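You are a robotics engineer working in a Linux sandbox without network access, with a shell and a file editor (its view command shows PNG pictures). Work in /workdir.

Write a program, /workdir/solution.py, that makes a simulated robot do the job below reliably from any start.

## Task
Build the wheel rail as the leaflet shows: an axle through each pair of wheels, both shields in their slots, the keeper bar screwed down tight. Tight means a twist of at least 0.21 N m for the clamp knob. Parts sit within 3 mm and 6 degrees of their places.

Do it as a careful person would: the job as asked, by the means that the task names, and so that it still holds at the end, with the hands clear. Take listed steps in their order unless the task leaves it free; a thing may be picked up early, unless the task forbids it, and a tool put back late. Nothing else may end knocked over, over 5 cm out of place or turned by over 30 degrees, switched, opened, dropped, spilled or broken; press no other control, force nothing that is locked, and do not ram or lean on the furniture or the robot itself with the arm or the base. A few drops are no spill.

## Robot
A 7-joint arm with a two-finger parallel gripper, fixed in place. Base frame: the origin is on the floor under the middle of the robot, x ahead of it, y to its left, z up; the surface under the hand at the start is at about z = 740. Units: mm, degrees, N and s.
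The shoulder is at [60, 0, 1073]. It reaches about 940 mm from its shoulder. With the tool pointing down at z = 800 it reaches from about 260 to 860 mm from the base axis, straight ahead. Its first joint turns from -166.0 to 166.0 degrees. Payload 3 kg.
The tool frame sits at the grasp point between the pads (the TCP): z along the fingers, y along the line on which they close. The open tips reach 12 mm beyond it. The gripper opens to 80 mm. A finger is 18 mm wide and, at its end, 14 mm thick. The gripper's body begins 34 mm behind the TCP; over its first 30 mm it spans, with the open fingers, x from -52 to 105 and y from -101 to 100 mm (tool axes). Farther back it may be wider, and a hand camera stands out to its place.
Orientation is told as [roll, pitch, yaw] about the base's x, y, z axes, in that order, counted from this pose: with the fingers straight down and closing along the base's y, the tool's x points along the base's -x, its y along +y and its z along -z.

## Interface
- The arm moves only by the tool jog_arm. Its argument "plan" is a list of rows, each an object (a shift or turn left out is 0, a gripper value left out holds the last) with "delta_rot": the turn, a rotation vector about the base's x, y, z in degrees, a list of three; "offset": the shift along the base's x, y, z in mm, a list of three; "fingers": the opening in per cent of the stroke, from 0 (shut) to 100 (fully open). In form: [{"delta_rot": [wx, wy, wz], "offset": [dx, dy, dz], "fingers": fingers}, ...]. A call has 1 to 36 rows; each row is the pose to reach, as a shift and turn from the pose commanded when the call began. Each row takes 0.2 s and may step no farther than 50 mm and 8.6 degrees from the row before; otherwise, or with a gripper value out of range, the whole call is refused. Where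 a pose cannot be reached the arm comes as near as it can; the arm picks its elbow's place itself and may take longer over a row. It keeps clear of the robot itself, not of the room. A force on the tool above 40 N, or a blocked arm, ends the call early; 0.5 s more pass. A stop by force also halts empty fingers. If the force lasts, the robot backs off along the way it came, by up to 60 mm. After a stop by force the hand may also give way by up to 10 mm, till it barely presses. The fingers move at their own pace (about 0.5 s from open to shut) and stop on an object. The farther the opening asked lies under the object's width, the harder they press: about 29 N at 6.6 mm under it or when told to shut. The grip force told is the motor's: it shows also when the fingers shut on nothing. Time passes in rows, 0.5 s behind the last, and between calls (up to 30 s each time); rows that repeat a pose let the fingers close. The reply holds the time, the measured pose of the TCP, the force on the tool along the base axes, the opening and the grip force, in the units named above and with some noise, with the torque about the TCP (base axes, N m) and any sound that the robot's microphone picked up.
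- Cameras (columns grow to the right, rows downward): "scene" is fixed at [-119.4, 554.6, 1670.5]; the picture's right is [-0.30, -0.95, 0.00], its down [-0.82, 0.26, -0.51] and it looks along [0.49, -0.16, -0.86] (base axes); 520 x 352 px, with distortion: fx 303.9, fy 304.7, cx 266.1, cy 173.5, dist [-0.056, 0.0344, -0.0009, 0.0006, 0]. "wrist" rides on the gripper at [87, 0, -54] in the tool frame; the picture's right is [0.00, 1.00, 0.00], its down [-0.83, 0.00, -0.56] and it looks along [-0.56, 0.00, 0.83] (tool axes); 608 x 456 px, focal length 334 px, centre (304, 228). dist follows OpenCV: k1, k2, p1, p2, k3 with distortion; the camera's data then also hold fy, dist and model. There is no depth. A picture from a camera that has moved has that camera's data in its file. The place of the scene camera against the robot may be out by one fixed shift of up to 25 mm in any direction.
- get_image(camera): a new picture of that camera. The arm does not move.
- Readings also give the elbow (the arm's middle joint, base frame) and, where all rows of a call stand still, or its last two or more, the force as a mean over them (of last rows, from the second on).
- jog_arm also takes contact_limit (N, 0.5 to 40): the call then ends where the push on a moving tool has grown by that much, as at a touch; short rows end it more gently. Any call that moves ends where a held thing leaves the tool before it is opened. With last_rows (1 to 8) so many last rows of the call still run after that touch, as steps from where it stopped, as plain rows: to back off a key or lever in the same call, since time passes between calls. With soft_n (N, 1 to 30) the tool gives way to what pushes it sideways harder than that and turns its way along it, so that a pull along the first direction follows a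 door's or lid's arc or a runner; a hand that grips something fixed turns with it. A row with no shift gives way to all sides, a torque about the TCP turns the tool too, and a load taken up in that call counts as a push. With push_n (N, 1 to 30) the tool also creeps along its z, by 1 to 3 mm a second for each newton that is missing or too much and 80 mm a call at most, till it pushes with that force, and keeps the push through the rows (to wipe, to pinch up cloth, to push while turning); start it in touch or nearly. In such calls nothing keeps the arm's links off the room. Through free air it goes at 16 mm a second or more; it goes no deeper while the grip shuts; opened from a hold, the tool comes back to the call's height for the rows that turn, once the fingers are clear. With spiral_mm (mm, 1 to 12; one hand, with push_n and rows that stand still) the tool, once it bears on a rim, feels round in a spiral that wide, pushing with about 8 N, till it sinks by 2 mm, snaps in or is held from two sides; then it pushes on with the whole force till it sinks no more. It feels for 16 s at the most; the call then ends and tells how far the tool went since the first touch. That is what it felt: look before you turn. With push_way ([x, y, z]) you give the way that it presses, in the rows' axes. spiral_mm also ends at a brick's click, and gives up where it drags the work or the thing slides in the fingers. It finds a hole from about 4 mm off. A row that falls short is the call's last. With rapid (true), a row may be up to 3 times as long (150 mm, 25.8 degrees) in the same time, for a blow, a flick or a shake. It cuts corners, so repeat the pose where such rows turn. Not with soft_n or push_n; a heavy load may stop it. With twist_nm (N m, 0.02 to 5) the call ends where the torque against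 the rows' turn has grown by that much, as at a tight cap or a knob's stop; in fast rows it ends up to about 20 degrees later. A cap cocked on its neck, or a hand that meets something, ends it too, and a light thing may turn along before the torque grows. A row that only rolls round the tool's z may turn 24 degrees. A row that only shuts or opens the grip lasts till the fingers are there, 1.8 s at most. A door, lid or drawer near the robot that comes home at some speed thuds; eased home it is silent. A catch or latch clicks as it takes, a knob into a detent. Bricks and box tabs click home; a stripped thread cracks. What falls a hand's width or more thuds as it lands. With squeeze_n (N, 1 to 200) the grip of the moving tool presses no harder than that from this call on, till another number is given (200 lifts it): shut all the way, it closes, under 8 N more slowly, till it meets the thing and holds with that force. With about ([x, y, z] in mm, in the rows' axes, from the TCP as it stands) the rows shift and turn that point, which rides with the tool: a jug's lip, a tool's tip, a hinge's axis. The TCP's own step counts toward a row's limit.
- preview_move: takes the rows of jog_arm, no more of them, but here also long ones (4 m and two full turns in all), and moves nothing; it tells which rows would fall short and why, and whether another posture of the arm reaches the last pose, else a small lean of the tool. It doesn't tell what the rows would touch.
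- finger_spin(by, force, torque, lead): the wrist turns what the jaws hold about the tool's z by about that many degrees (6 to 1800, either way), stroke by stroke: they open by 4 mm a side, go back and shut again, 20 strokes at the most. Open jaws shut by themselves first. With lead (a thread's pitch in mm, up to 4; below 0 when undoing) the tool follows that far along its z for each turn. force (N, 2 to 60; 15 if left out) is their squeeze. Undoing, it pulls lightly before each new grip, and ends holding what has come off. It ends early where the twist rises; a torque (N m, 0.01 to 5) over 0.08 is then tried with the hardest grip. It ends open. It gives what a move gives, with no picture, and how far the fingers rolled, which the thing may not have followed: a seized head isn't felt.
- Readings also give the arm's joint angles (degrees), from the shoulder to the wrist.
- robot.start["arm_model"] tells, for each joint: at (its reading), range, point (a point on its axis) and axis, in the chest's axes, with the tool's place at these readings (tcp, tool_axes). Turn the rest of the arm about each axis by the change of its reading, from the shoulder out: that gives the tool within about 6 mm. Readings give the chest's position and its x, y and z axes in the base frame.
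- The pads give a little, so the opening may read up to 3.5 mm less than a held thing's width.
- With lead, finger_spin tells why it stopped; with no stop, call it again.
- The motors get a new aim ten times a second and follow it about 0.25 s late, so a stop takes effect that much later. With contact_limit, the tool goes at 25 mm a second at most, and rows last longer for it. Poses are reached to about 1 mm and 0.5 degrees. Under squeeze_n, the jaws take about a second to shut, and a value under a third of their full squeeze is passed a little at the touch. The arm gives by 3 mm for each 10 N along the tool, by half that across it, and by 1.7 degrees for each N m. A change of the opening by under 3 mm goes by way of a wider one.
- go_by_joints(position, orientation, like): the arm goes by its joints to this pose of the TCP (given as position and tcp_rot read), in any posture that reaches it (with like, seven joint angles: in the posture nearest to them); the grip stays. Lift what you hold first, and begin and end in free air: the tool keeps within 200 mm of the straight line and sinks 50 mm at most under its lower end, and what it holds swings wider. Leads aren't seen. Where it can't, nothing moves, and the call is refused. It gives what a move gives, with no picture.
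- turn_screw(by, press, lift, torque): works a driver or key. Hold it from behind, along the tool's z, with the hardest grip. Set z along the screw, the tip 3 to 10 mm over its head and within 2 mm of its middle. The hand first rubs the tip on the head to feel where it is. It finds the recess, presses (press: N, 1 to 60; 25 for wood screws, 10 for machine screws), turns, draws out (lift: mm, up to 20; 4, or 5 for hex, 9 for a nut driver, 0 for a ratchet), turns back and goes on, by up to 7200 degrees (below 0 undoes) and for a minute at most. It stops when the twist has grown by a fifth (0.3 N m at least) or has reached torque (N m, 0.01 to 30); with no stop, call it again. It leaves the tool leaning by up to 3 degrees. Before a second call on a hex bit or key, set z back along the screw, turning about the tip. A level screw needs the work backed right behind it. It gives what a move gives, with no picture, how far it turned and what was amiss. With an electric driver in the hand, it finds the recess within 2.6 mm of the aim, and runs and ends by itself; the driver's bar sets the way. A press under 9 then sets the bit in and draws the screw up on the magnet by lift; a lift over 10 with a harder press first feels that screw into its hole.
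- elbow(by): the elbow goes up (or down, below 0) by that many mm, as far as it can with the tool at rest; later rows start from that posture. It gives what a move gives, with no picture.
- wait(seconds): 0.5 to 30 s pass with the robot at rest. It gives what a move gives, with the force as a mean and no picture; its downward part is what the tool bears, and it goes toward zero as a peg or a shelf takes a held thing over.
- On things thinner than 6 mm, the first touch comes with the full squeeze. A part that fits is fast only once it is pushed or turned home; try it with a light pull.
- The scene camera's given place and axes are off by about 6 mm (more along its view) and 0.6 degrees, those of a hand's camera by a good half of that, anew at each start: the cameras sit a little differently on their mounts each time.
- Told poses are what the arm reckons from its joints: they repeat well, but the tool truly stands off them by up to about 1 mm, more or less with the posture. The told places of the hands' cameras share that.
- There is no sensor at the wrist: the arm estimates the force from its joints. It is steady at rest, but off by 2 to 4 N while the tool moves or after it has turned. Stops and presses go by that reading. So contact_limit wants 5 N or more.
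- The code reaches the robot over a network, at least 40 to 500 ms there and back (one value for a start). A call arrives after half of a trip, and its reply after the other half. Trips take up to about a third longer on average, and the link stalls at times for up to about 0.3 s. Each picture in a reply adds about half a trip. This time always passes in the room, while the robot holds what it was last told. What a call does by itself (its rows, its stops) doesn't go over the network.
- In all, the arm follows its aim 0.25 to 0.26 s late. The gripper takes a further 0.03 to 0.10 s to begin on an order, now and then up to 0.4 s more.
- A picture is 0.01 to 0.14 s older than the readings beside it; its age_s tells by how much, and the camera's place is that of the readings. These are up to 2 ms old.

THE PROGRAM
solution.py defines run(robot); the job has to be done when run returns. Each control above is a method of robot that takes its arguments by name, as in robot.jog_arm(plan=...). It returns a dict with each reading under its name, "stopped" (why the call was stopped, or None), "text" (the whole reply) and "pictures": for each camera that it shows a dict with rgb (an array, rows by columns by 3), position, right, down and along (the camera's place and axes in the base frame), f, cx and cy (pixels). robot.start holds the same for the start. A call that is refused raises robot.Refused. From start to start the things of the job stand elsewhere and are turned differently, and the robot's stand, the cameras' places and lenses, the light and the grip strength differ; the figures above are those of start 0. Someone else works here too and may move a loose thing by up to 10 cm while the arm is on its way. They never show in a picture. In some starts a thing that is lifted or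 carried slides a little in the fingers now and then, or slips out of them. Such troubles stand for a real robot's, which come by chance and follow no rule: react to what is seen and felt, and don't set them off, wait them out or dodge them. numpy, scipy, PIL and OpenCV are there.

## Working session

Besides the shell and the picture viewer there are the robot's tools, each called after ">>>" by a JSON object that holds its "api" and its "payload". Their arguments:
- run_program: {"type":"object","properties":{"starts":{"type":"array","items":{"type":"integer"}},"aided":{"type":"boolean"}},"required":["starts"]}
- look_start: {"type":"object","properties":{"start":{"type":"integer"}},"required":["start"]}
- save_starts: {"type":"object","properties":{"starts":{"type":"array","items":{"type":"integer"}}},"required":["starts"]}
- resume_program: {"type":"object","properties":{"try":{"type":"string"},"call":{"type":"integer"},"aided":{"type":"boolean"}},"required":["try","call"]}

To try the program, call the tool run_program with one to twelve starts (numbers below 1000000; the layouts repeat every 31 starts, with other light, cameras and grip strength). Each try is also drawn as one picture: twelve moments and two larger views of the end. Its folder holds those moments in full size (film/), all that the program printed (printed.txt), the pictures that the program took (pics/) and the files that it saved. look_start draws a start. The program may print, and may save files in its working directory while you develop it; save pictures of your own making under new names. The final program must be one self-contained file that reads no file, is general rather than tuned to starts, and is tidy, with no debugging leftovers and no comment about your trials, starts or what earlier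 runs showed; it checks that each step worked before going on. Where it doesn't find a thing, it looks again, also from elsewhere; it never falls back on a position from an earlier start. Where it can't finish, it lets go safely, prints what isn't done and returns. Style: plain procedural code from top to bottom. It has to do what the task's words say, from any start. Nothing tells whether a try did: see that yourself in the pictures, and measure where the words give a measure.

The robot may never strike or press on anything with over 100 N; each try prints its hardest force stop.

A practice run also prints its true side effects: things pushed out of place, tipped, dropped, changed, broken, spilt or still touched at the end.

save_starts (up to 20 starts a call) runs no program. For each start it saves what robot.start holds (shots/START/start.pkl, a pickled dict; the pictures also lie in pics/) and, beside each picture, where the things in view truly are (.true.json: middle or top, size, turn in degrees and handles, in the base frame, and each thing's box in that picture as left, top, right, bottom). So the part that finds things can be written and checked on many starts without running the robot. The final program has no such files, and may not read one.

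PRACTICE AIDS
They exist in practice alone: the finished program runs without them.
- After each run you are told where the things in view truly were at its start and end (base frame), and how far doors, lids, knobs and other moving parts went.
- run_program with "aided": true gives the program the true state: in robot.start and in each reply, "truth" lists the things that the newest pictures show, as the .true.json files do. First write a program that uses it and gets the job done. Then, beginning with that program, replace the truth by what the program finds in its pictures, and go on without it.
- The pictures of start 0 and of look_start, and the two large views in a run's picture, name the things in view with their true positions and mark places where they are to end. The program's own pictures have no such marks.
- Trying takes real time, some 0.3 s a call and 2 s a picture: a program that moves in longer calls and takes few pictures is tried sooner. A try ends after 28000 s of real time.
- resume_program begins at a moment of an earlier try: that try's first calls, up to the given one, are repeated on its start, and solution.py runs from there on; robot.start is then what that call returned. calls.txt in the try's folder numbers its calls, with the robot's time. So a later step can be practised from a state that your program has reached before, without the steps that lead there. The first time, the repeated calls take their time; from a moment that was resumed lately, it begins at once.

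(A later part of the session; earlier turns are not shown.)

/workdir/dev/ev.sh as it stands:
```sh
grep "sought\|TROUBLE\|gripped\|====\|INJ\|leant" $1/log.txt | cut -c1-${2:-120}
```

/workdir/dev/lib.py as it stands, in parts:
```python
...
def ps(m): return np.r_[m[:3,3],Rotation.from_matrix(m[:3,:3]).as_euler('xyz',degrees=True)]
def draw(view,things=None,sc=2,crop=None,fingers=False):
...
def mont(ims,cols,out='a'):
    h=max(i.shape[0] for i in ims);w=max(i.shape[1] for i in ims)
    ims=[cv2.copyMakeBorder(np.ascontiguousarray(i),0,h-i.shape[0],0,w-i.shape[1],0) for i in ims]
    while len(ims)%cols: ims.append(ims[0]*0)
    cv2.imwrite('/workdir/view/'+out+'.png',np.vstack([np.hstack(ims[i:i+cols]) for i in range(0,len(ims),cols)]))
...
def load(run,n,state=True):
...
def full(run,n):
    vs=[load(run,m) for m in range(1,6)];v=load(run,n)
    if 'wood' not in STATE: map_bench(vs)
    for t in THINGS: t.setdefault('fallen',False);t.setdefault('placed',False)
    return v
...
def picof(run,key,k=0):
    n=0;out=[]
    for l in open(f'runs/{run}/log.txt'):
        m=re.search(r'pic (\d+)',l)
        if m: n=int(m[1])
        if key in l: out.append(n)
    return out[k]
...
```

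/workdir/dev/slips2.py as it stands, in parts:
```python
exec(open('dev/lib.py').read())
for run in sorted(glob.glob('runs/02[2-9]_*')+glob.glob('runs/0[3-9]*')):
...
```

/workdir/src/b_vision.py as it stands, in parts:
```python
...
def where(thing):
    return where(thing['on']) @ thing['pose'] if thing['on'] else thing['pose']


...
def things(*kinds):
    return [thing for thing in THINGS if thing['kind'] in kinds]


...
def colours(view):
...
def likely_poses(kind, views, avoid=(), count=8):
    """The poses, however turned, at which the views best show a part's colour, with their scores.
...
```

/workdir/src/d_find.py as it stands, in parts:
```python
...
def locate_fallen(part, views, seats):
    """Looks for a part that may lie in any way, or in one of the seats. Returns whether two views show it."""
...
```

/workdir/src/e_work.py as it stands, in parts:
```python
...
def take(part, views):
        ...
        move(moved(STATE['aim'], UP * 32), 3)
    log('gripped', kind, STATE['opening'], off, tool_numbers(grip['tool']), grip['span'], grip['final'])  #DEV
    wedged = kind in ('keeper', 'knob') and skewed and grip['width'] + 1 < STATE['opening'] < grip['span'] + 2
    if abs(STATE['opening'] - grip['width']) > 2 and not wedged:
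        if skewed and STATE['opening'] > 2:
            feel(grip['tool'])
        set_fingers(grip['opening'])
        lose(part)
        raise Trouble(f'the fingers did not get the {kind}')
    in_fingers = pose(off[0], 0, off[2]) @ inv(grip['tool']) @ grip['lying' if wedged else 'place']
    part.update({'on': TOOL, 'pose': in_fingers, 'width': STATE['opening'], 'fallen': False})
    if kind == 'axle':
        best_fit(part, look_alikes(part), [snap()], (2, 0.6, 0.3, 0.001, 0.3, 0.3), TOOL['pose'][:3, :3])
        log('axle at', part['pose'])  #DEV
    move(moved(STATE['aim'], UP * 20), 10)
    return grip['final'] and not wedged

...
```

```bash
cd /workdir; awk '$1>=985 && $1<=1075' runs/054_start28/log.txt | grep -v "fallen keeper\|fits" | cut -c1-215 | head -60; for s in 2 12 6 21 5; do echo == $s; sh dev/ev.sh runs/054_start$s 130 | tail -6; done
```

```text
987     . 12  [264.0 309.9 805.3] [-0.04 0.15 0.48] [0.04 0.07 0.18] [-0.7, -1.8, -4.9] 0.09 22.70 27.10 [32, 13, 10, 150, -114, 1, 20] 
987 gripped keeper 22.70 [0.19 0.12 -0.21] [370.8 56.6 772.9 79.6 -3.16 -16.1] 23.20 False
988     . 4  [263.9 309.9 824.7] [-0.13 0.11 -0.26] [0.31 -0.09 -0.27] [1.7, -0.7, -4.4] 0.07 22.70 26.80 [35, 9, 7, 154, -104, 0, 10] 
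988 INJECTED 14
997     . 18  [621.5 161.9 881.8] [-0.54 0.04 -0.20] [0.14 -0.02 0.36] [-0.3, -4.2, -1.8] -0.21 0.00 21.20 [38, 37, -36, 102, 52, 80, -58] 
997 TROUBLE the keeper has slipped out of the fingers [621.5 161.9 881.8 142.9 0.10 -143.6] 0.00
997   pic 143
999     . 7  [692.2 116.3 903.8] [0.67 -0.20 0.19] [-0.36 0.02 -0.17] [-0.9, -3.6, 0.4] -0.32 79.90 0.10 [30, 54, -39, 69, 39, 99, -29] 
999   pic 144
1002     . 8  [592.5 150.6 946.7] [-0.04 -0.03 0.01] [-0.14 -0.25 -0.24] [-0.5, -2.7, -1.4] -0.10 79.90 0.20 [77, 22, -63, 124, 26, 48, -18] 
1002   pic 145
1004     . 2  [592.3 150.5 950.0] [-0.23 -0.12 0.00] [-0.12 -0.08 -0.17] [0.4, -3.8, -2.5] -0.38 79.90 0.00 [78, 22, -64, 124, 26, 48, -17] 
1006 straightened [78.0, 22.0, -64.1, 124.1, 26.3, 48.8, -17.8] [15.9, 9.8, -0.1, 125.1, -0.3, 45.1, 0.6]
1009     . 8  [658.8 231.7 903.0] [-0.36 0.33 -0.25] [0.07 -0.22 0.41] [-1.6, -1.6, -0.7] -0.22 79.90 0.00 [26, 46, -1, 72, -12, 90, 16] 
1009   pic 146
1009 measure axle board 0.76 0.95 [-0.13 -0.14 0.00 -0.00 -0.00 -0.04]
1009 sought keeper True [602.1 188.5 746.1 -0.70 -1.04 -141.9]
1019     . 12  [635.3 146.7 904.6] [-0.45 0.25 0.07] [0.02 0.13 -0.05] [-0.4, -3.7, -1.1] -0.36 79.90 0.00 [11, 26, -3, 105, 26, 63, 44] 
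1019   pic 147
1019 measure keeper 0.74 0.99 [0.12 0.13 0.05 0.32 -0.02 0.03]
1023     . 15  [603.1 189.2 881.2] [-0.01 0.48 -0.80] [0.25 -0.12 0.07] [0.2, -1.4, -1.5] -0.34 30.20 0.10 [14, 20, 4, 121, -2, 39, -17] 
1023   pic 148
1023 measure keeper 0.75 0.99 [-0.00 0.03 0.02 0.01 0.01 -0.01]
1027     . 4 {'contact_limit': 12} [602.9 188.9 803.0] [-0.22 0.19 -0.18] [0.26 -0.11 -0.02] [-0.9, -1.1, 1.5] 0.16 30.20 0.10 [15, 30, 3, 120, -3, 30, -16] 
1029     . 6 {'contact_limit': 9} [603.0 189.0 781.3] [0.28 0.43 0.12] [0.26 -0.11 -0.02] [-0.9, 0.0, 0.9] -0.13 30.20 0.10 [15, 33, 3, 119, -3, 28, -16] 
1031     . 2 {'squeeze_n': 200} [603.0 188.7 781.4] [0.28 0.13 0.22] [-0.09 0.00 -0.11] [-0.5, 0.5, -1.0] 0.08 15.80 26.90 [15, 33, 3, 119, -4, 28, -16] 
1031 gripped keeper 15.80 [0.49 -0.17 0.12] [574.5 19.2 781.2 19.0 0.01 1.11] 16.00 True
1032     . 4  [602.4 188.6 801.1] [-0.40 -0.01 -0.15] [0.02 0.06 0.02] [-0.4, 0.1, -4.5] 0.06 15.80 27.10 [15, 30, 3, 120, -3, 30, -16] 
1036     . 17  [353.5 443.8 881.7] [-0.58 -0.18 -0.30] [-0.03 0.24 0.08] [1.2, 1.9, -4.8] 0.08 15.80 26.30 [26, 16, 29, 130, -13, 35, -61] 
1036   pic 149
1036 held keeper 0.88 [-0.00 -0.06 -1.81] [-0.00 0.69 0.07]
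1036 measure frame 0.52 0.77 [-0.28 -0.02 0.00 0.00 -0.00 -0.38]
1039     . 4  [354.9 446.2 828.2] [0.80 2.37 8.40] [0.40 -0.31 0.08] [0.1, 1.2, 17.0] 0.15 15.80 27.00 [29, 24, 25, 130, -20, 28, -57] 
1039 TROUBLE a move fell short (out of reach) [354.9 446.2 828.2 -179.5 0.80 -52.4] 15.80
1039   pic 150
1042     . 9  [224.5 267.8 873.5] [-0.86 -1.84 -8.50] [-0.42 0.14 -0.05] [0.2, 3.1, -4.3] 0.04 15.80 27.20 [31, -17, 33, 170, 23, 25, -94] 
1042 TROUBLE a move fell short (out of reach) [224.5 267.8 873.5 179.6 0.50 -43.8] 15.80
1042   pic 151
1042 TROUBLE the hand has no room to put the keeper in [224.5 267.8 873.5 179.6 0.50 -43.8] 15.80
1042   pic 152
1044     . 4  [225.4 269.6 882.2] [0.04 -0.04 0.20] [0.01 0.01 -0.05] [0.8, 1.7, -3.9] 0.11 15.80 27.10 [31, -19, 33, 170, 24, 27, -94] 
1044   pic 153
1044 held keeper 0.90 [-0.00 -0.02 0.23] [0.00 -2.48 -0.05]
1044 measure shield tray 0.89 1.00 [-0.99 0.98 0.00 0.00 0.00 0.01]
1046     . 4  [224.0 271.5 801.1] [-0.27 -0.52 -0.10] [0.13 -0.01 -0.01] [1.3, 1.8, -1.9] 0.02 15.80 27.20 [21, 5, 29, 167, -32, 8, -52] 
1046 entry [0.88 0.56 -22.9 0.10 -0.09 0.01]
1050     . 12 {'contact_limit': 7} [224.6 272.0 779.2] [0.33 -0.02 2.00] [0.06 -0.08 -0.11] [0.3, -0.4, -4.6] 0.25 15.80 27.00 [31, 12, 15, 164, -51, 6, -37] ["stopped in row 12: the force on the tool changed by as 
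1050 lowered 0 1.00
1051     . 3  [224.6 272.0 778.9] [0.00 0.00 -0.30] [0.00 0.00 0.00] [0.5, -1.7, -1.8] 0.02 25.90 0.30 [31, 12, 15, 163, -52, 6, -37] 
1052     . 2  [223.6 272.5 808.7] [-0.28 -0.12 -0.40] [-0.07 0.07 -0.00] [-0.2, -0.9, -3.2] 0.28 25.90 0.00 [18, 3, 34, 168, -23, 9, -59] 
1057     . 17  [262.7 310.4 904.8] [0.33 0.12 0.27] [0.19 0.19 0.07] [-2.3, -1.7, -2.3] 0.03 79.60 0.10 [5, 0, 49, 142, 3, 62, 6] 
1057   pic 154
1057 measure shield tray 0.80 1.00 [1.55 -0.61 0.00 0.00 -0.00 0.00]
1057 measure keeper 0.80 1.00 [0.12 0.88 2.80 -0.06 1.09 -0.01]
1059     . 3  [262.0 310.6 949.9] [-0.47 0.28 -0.10] [0.13 0.14 0.05] [-2.2, -0.4, -3.2] -0.09 79.60 0.10 [6, -7, 48, 141, 9, 70, 1] 
1061 straightened [6.2, -7.3, 48.6, 141.0, 9.4, 70.0, 1.8] [52.1, -4.7, 3.0, 141.1, 4.6, 69.5, 6.2]
1065     . 15  [228.0 268.8 882.7] [0.35 -0.54 0.70] [-0.16 0.04 0.02] [-1.5, -3.0, -1.4] -0.15 30.20 0.10 [46, -17, 13, 170, 11, 26, 93] 
1065   pic 155
1065 measure shield tray 0.84 0.89 [0.26 -0.13 0.00 0.00 -0.00 -0.03]
1065 measure keeper 0.77 1.00 [-0.20 0.10 -0.01 0.34 0.03 0.03]
== 2
854 TROUBLE the shield is nowhere to be seen [504.6 414.7 947.4 179.9 0.10 -137.1] 79.90
872 gripped shield 3.20 [0.19 0.10 -0.26] [380.7 45.2 788.2 92.8 0.00 0.00] 3.80 True
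898 ==== DONE 12 shield
1077 TROUBLE the shield is nowhere to be seen [475.8 523.0 882.2 -144.1 -12.3 -145.8] 79.90
1254 TROUBLE the shield is nowhere to be seen [501.5 416.5 953.0 -179.9 0.00 -136.6] 79.90
1254 ==== FAILED 13 shield
== 12
444 ==== DONE 10 axle
450 sought axle True [579.3 625.9 742.6 0.00 -0.00 -43.6]
450 TROUBLE the hand cannot get at the axle [493.5 647.6 949.0 -160.1 -0.10 -129.4] 80.10
469 sought axle True [578.6 628.6 740.6 0.00 0.05 136.3]
469 TROUBLE the hand cannot get at the axle [499.0 644.8 935.3 -160.0 0.10 -129.8] 80.10
469 ==== FAILED 11 axle
== 6
822 sought axle True [305.3 364.2 749.6 -0.00 0.00 123.2]
875 sought axle True [318.2 358.0 749.6 -0.00 0.00 -56.3]
886 TROUBLE the hand cannot get at the axle [306.1 385.8 881.8 170.3 0.10 -56.5] 79.90
895 sought axle True [318.5 357.4 749.6 -0.00 -0.00 -56.1]
905 TROUBLE the hand cannot get at the axle [306.1 385.5 882.1 170.1 0.10 -55.9] 79.90
905 ==== FAILED 11 axle
== 21
730 ==== DONE 12 shield
738 sought shield True [507.7 570.9 742.4 89.6 0.17 -51.1]
738 TROUBLE the hand cannot get at the shield [438.1 577.7 899.0 -157.8 -24.3 -137.5] 79.80
767 sought shield True [507.1 571.0 742.6 89.7 0.07 -51.1]
767 TROUBLE the hand cannot get at the shield [437.1 579.1 901.9 -158.1 -24.4 -137.6] 79.80
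767 ==== FAILED 13 shield
== 5
1241 ==== DONE 12 shield
1248 sought shield True [622.6 525.3 742.5 -89.1 -0.02 126.1]
1248 TROUBLE the hand cannot get at the shield [553.3 552.2 921.4 -159.9 0.00 -136.8] 80.00
1268 sought shield True [622.6 525.4 742.8 -88.4 -0.00 126.0]
1268 TROUBLE the hand cannot get at the shield [551.1 556.3 935.1 -160.1 0.10 -137.0] 80.00
1268 ==== FAILED 13 shield
```

```bash
cd /workdir; cat > /tmp/v.py <<'E'
exec(open('dev/lib.py').read())
ims=[]
for run,n in [('054_start28',150),('054_start2',picof('054_start2','INJECTED',4)+3),('054_start12',picof('054_start12','FAILED')-2),('054_start14',picof('054_start14','FAILED')-2),('054_start6',picof('054_start6','FAILED')-2),('054_start21',picof('054_start21','FAILED')-2),('054_start5',picof('054_start5','FAILED')-2),('054_start25',picof('054_start25','did not get')+3)]:
    v=load(run,n);print(run,n);ims.append(cv2.putText(np.ascontiguousarray(draw(v,[],0.75)),run,(5,20),0,.6,(0,0,255),2))
mont(ims,3)
E
python /tmp/v.py
```

```text
054_start28 150
054_start2 107
054_start12 76
054_start14 87
054_start6 125
054_start21 111
054_start5 196
054_start25 92
```

View /workdir/view/a.png

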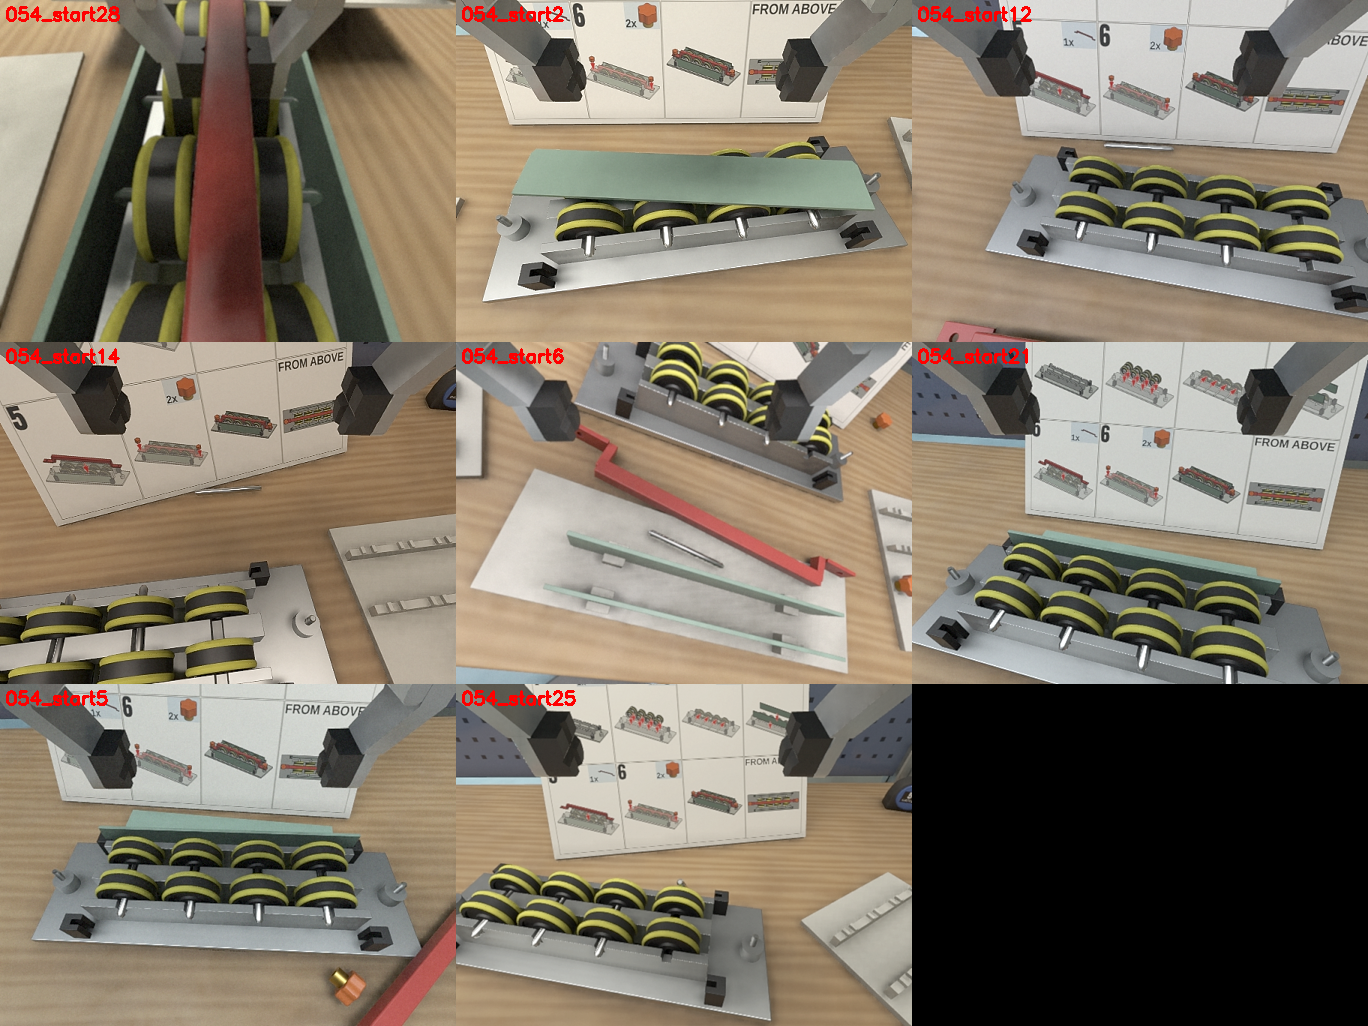

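```bash
cd /workdir; cat > /tmp/v.py <<'E'
exec(open('dev/lib.py').read())
run='054_start2';n=picof(run,'INJECTED',4)
vs=[load(run,m) for m in (n+2,n+3,n+4)];full(run,n+4)
part=[t for t in things('shield') if t['lost']][0]
for s,p in likely_poses('shield',vs): print(round(s,2),ps(p))
print(locate_fallen(part,vs,[]),ps(where(part)))
ims=[cv2.resize((v['rgb'][::-1,::-1,::-1]*(0.3+0.7*colours(v)['green'][::-1,::-1,None])).astype('B'),None,fx=.7,fy=.7) for v in vs]
ims+=[draw(load('054_start28',m),None,.7) for m in (140,149)]+[cv2.resize(cv2.imread(sorted(glob.glob('runs/054_start28/film/*'))[-1]),(425,319))]
mont(ims,3)
E
python /tmp/v.py; ls runs/054_start28/film; awk '$1>=470 && $1<=560' runs/054_start14/log.txt | grep -A7 dragging | cut -c1-200;  grep -B12 -A3 "did not get" runs/054_start25/log.txt | cut -c1-170
```

```text
0.82 [540.81 431.54 760.65   0.63  -0.04 130.1 ]
0.81 [524.35 450.49 762.82  -0.59  -0.06 -49.31]
0.81 [559.81 404.59 763.01  -4.63   0.43 -50.09]
0.82 [520.72 445.77 760.7  -16.71   0.27 129.08]
0.82 [519.58 439.36 760.37 -19.53  -0.41 130.48]
0.82 [528.81 442.74 762.91 175.65  -0.52 -49.69]
0.81 [552.55 416.   763.09 177.77   0.21 -49.52]
0.81 [ 543.63  423.18  762.77 -173.22   -0.42  130.13]
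fallen shield 0.28 0.57 89 False [521.44 456.57 762.74  -9.27  -0.01 -50.04]
fallen shield 0.05 0.82 39 False [527.19 424.84 756.77 -29.01   0.99 131.11]
fallen shield 0.08 1.0 32 False [539.82 421.63 760.63  18.75   0.01 -52.61]
fallen shield 0.42 0.62 81 False [533.71 442.72 764.23   7.75  -0.8  130.09]
fallen shield 0.32 0.62 76 False [559.99 409.56 763.57 -11.69  -0.67 -49.94]
fallen shield 0.09 0.89 45 False [505.01 448.87 757.56  27.47  -0.2  -49.74]
fallen shield 0.35 0.61 98 False [560.21 409.73 764.44 -10.66  -1.06 -49.99]
fallen shield 0.36 0.6 137 False [564.5  402.77 768.52  12.56   0.32 130.1 ]
fallen shield 0.23 0.33 393 False [519.99 440.03 868.42   1.46  -0.66 139.82]
fallen shield 0.2 0.91 74 False [519.18 456.27 761.47  -8.52  -0.24 -49.  ]
fallen shield 0.11 1.0 37 False [522.43 439.41 759.68 -18.57   0.04 129.57]
fallen shield 0.3 0.48 159 False [524.01 457.59 774.84   0.04  -0.01 -49.8 ]
fallen shield 0.3 0.87 41 False [514.14 443.96 753.73  90.     0.   -47.24]
fallen shield 0.31 0.54 196 False [549.93 426.85 774.87   0.03   0.   130.22]
fallen shield 0.59 0.88 33 False [538.63 407.96 753.75 -90.     0.   129.77]
False [522.49 430.71 861.95  -0.3   -0.1  139.6 ]
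00_0s.png
01_48s.png
02_85s.png
03_123s.png
04_173s.png
05_245s.png
06_401s.png
07_552s.png
08_724s.png
09_853s.png
10_1002s.png
11_1165s.png
488 dragging [702.9 461.6 759.1 -180.0 0.00 -114.7] [-36.7 -26.0 0.00] True
521     . 11  [703.2 462.2 786.0] [0.33 0.64 -0.13] [-0.18 0.08 -0.22] [0.3, 1.9, -0.6] 0.03 0.00 23.20 [26, 73, 20, 45, -22, 64, -22] 
523     . 6 {'contact_limit': 9} [702.9 461.7 763.8] [0.03 0.14 -0.33] [-0.27 0.13 -0.22] [1.3, -1.7, 1.8] 0.11 0.00 22.60 [27, 76, 20, 43, -22, 63, -23] 
525     . 15 {'contact_limit': 7} [703.7 462.5 760.5] [0.83 0.94 24.4] [0.01 -0.22 -0.22] [-0.4, 0.2, -2.0] -0.12 0.00 23.20 [27, 76, 20, 42, -22, 63, -23] ["stopped in row 6: the force on the tool ch
526     . 2  [704.6 461.9 760.7] [0.90 -0.60 3.20] [0.14 -0.17 -0.00] [-1.7, -0.4, 2.2] -0.14 0.00 22.80 [26, 76, 20, 43, -22, 62, -22] 
529     . 12 {'contact_limit': 20} [666.7 435.5 758.0] [-0.55 -0.80 -0.46] [-0.04 0.05 0.00] [3.5, 1.5, -0.4] -0.10 0.00 22.60 [21, 62, 20, 70, -23, 50, -18] 
532     . 12  [720.0 382.8 938.4] [-0.67 -0.51 -1.41] [0.10 0.20 0.23] [0.1, -1.0, 1.0] -0.05 79.70 0.20 [10, 54, 26, 60, -1, 71, -8] 
532   pic 79
--
536 dragging [650.8 500.3 753.4 -180.0 0.00 -129.3] [61.9 -50.7 0.00] False
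630     . 12  [569.7 483.1 882.3] [-0.59 0.74 0.30] [0.05 -0.06 0.05] [-0.3, 0.3, -0.6] -0.08 6.90 29.30 [64, 42, -26, 89, 21, 53, -3] 
630   pic 89
630     . fits [0.42 0.31 0.32 0.24 0.23]
630 held axle 0.42 [0.00 -0.01 -0.04] [-0.00 -0.06 0.01]
630 measure frame 0.68 1.00 [0.38 0.33 -0.00 -0.00 0.00 -0.12]
632     . 4  [571.2 482.0 796.5] [0.51 -0.00 0.07] [0.03 -0.03 0.16] [0.5, -1.7, 1.2] -0.02 6.90 30.60 [61, 50, -22, 87, 23, 46, -4] 
633     . 4 {'contact_limit': 7} [571.2 482.3 785.2] [0.51 0.30 1.77] [-0.00 0.19 0.16] [0.7, 0.7, 3.9] 0.10 7.20 29.90 [61, 52, -21, 86, 24, 45, -4] 
635     . 8 {'contact_limit': 12} [548.5 466.3 785.1] [2.15 1.02 1.67] [0.05 0.11 0.16] [3.9, 3.5, 2.6] 0.02 7.50 30.60 [62, 47, -21, 95, 24, 41, -5] 
635 axle in 0 0 2.35
637     . 3  [546.5 465.9 784.8] [0.15 0.62 -0.30] [0.05 0.11 0.16] [-1.6, -0.2, -0.5] -0.14 15.30 0.10 [63, 47, -21, 95, 24, 41, -5] 
638     . 3  [575.2 484.7 783.1] [0.32 -0.53 -0.28] [-0.05 0.09 -0.28] [-1.2, 0.3, -1.2] 0.02 15.30 0.00 [61, 53, -22, 85, 25, 46, -4] 
639     . 2  [575.1 484.7 783.1] [0.12 -0.37 -0.20] [-0.04 0.06 -0.20] [-1.2, 0.3, -1.3] -0.05 0.00 21.40 [61, 53, -22, 85, 25, 46, -4] 
639 TROUBLE the fingers did not get the axle's tail [575.1 484.7 783.1 -180.0 -0.10 -145.8] 0.00
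639   pic 90
642     . 10  [607.6 432.3 922.9] [-0.21 0.40 0.20] [-0.09 -0.37 -0.24] [-0.2, 0.3, -0.2] -0.09 80.10 0.00 [43, 49, -16, 64, 27, 87, -21] 
642   pic 91
```

View /workdir/view/a.png

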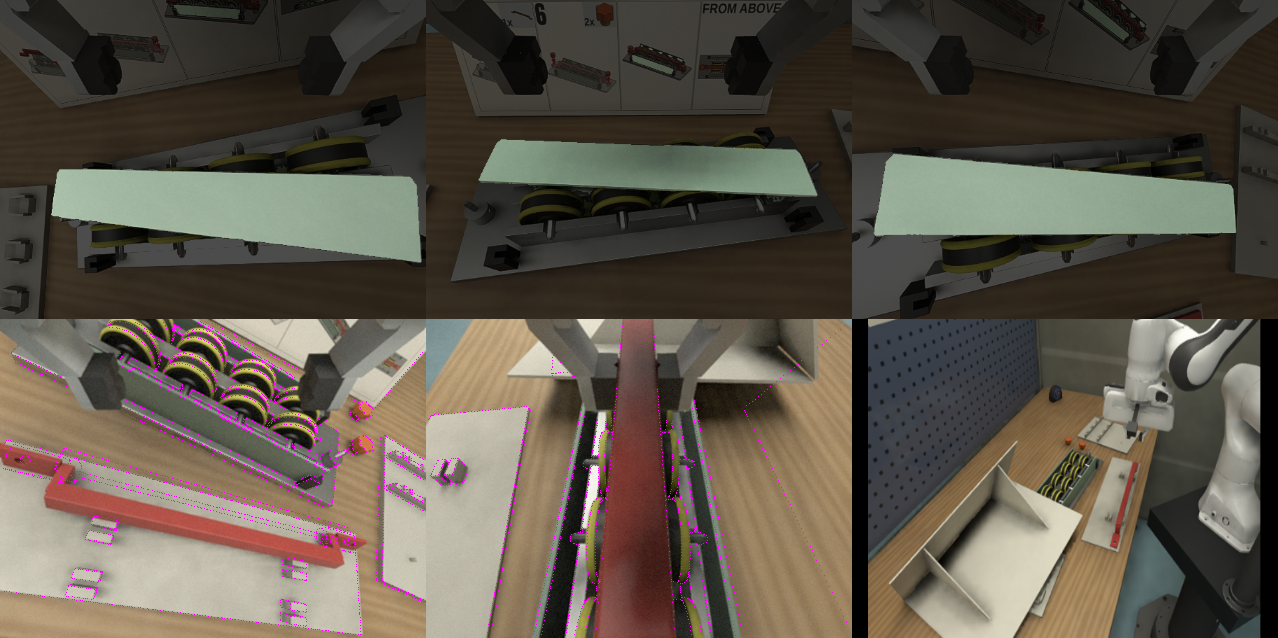

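```bash
cd /workdir; cat > /tmp/v.py <<'E'
exec(open('dev/lib.py').read())
ims=[draw(load('054_start28',m),[],.7) for m in (141,142,143,144,146,147)]+[cv2.resize(cv2.imread(f),(425,288)) for f in sorted(glob.glob('runs/054_start28/film/*'))[-4:-1]]
mont(ims,3)
print([ (t['kind'],ps(where(t)),t['lost']) for t in things('leaflet','frame','wheel tray','axle board')])
E
python /tmp/v.py;  awk '$1>=935 && $1<=998' runs/054_start28/log.txt | grep -v "fallen \|fits" | cut -c1-200; grep -A8 " 98[78]\." runs/054_start28/calls.txt
```

```text
[('frame', array([354.41, 443.57, 739.48,   0.01,  -0.02, -52.18]), False), ('wheel tray', array([139.85, 688.31, 739.49,  -0.  ,   0.  , -43.01]), False), ('axle board', array([619.34, 165.01, 739.49,   0.  ,  -0.  , -54.  ]), False), ('leaflet', array([510.17, 487.79, 739.48,  -0.  ,   0.  , -48.22]), False)]
935     . 12  [377.1 397.1 909.3] [0.58 0.01 0.50] [-0.13 0.01 0.33] [0.4, -0.1, 0.5] -0.02 79.90 0.10 [56, 16, -10, 120, 20, 64, -27] 
935   pic 134
937     . 6  [373.0 509.7 907.8] [-0.33 0.42 0.26] [0.05 0.08 0.21] [0.8, -0.4, -0.3] -0.25 79.90 0.20 [67, 35, -10, 90, 5, 81, -3] 
937   pic 135
940     . 6  [272.0 461.7 908.5] [0.29 -0.00 0.06] [0.36 0.03 0.23] [-0.1, -0.1, -0.7] -0.18 79.90 0.10 [82, 16, -12, 120, -13, 62, 22] 
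940   pic 136
940 measure frame 0.57 0.91 [0.14 0.26 0.00 0.00 -0.00 0.05]
940 measure wheel tray 0.66 1.00 [-0.13 0.34 0.00 -0.00 0.00 0.04]
940 measure shield tray 0.64 1.00 [-0.08 -0.72 0.00 -0.00 -0.00 -0.00]
940 sought shield True [314.5 412.6 774.7 0.60 0.01 -52.3]
950     . 7  [397.3 476.8 924.3] [0.46 -0.02 -0.23] [0.13 -0.02 0.07] [0.3, -0.5, -1.3] -0.09 79.90 0.10 [65, 31, -14, 94, 13, 80, 7] 
950   pic 137
950 measure frame 0.71 1.00 [0.05 -0.37 0.00 -0.00 0.00 -0.07]
950 measure shield 0.84 0.89 [0.32 0.02 0.59 -0.30 -0.17 -0.09]
950 ==== DONE 13 shield
953     . 7  [344.8 312.7 906.6] [0.16 0.16 0.29] [-0.30 0.33 0.17] [0.5, -0.9, -0.8] -0.07 79.90 0.10 [56, 5, -13, 137, 18, 59, -29] 
953   pic 138
956     . 6  [346.6 424.8 904.8] [-0.47 0.54 -0.09] [-0.07 -0.28 -0.03] [1.4, -0.7, -0.8] -0.03 79.90 0.10 [68, 21, -12, 113, 4, 71, -3] 
956   pic 139
958     . 6  [244.5 380.5 906.2] [0.27 -0.13 0.25] [0.13 0.20 -0.08] [0.8, 0.4, -0.2] -0.18 79.90 0.10 [79, 4, -10, 137, -16, 58, 27] 
958   pic 140
958 measure frame 0.55 1.00 [-0.39 0.37 -0.00 0.00 0.00 0.00]
958 measure wheel tray 0.60 1.00 [-0.34 -0.17 0.00 0.00 0.00 -0.25]
958 measure shield tray 0.62 0.96 [-0.05 0.17 0.00 0.00 0.00 0.03]
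958 sought keeper True [283.9 330.1 755.9 -68.0 0.12 136.2]
970     . 7  [321.3 369.4 904.7] [0.45 0.04 0.17] [-0.00 0.00 -0.02] [-1.3, -1.3, -1.3] -0.04 79.90 0.00 [67, 12, -14, 126, 6, 67, 2] 
970   pic 141
970 measure keeper 0.62 1.00 [0.04 -0.01 -0.15 -0.31 -0.01 -0.00]
975     . 16  [259.5 305.2 881.9] [-0.28 0.16 -0.10] [0.07 -0.05 -0.13] [2.2, 2.1, -1.5] 0.05 35.60 0.10 [56, -8, -7, 169, -38, 3, -49] 
975   pic 142
975 measure keeper 0.63 1.00 [0.14 -0.18 -0.04 -0.11 0.03 0.08]
980     . 4 {'contact_limit': 12} [259.8 305.5 794.1] [0.14 0.30 0.13] [0.05 0.09 -0.24] [-1.5, 0.4, 1.2] -0.13 35.60 0.10 [30, 15, 13, 150, -121, 3, 28] 
982     . 6 {'contact_limit': 9} [264.0 309.9 772.7] [-0.02 0.26 -0.17] [0.05 0.09 -0.24] [0.5, -0.9, 0.6] -0.07 35.60 0.00 [28, 21, 16, 147, -126, 6, 32] 
983     . 2 {'squeeze_n': 200} [264.1 310.0 772.7] [0.08 0.36 -0.17] [0.05 0.09 0.26] [-0.1, -1.4, -0.7] -0.12 22.70 27.00 [28, 21, 16, 146, -126, 6, 32] 
983     . jammed 22.70
987     . 12  [264.0 309.9 805.3] [-0.04 0.15 0.48] [0.04 0.07 0.18] [-0.7, -1.8, -4.9] 0.09 22.70 27.10 [32, 13, 10, 150, -114, 1, 20] 
987 gripped keeper 22.70 [0.19 0.12 -0.21] [370.8 56.6 772.9 79.6 -3.16 -16.1] 23.20 False
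988     . 4  [263.9 309.9 824.7] [-0.13 0.11 -0.26] [0.31 -0.09 -0.27] [1.7, -0.7, -4.4] 0.07 22.70 26.80 [35, 9, 7, 154, -104, 0, 10] 
988 INJECTED 14
997     . 18  [621.5 161.9 881.8] [-0.54 0.04 -0.20] [0.14 -0.02 0.36] [-0.3, -4.2, -1.8] -0.21 0.00 21.20 [38, 37, -36, 102, 52, 80, -58] 
997 TROUBLE the keeper has slipped out of the fingers [621.5 161.9 881.8 142.9 0.10 -143.6] 0.00
997   pic 143
513 988.1 s jog_arm
514 992.9 s jog_arm
515 994.0 s jog_arm
516 995.4 s jog_arm
517 996.6 s wait
518 996.8 s get_image
519 999.3 s jog_arm
520 999.5 s get_image
521 1002.0 s jog_arm
```

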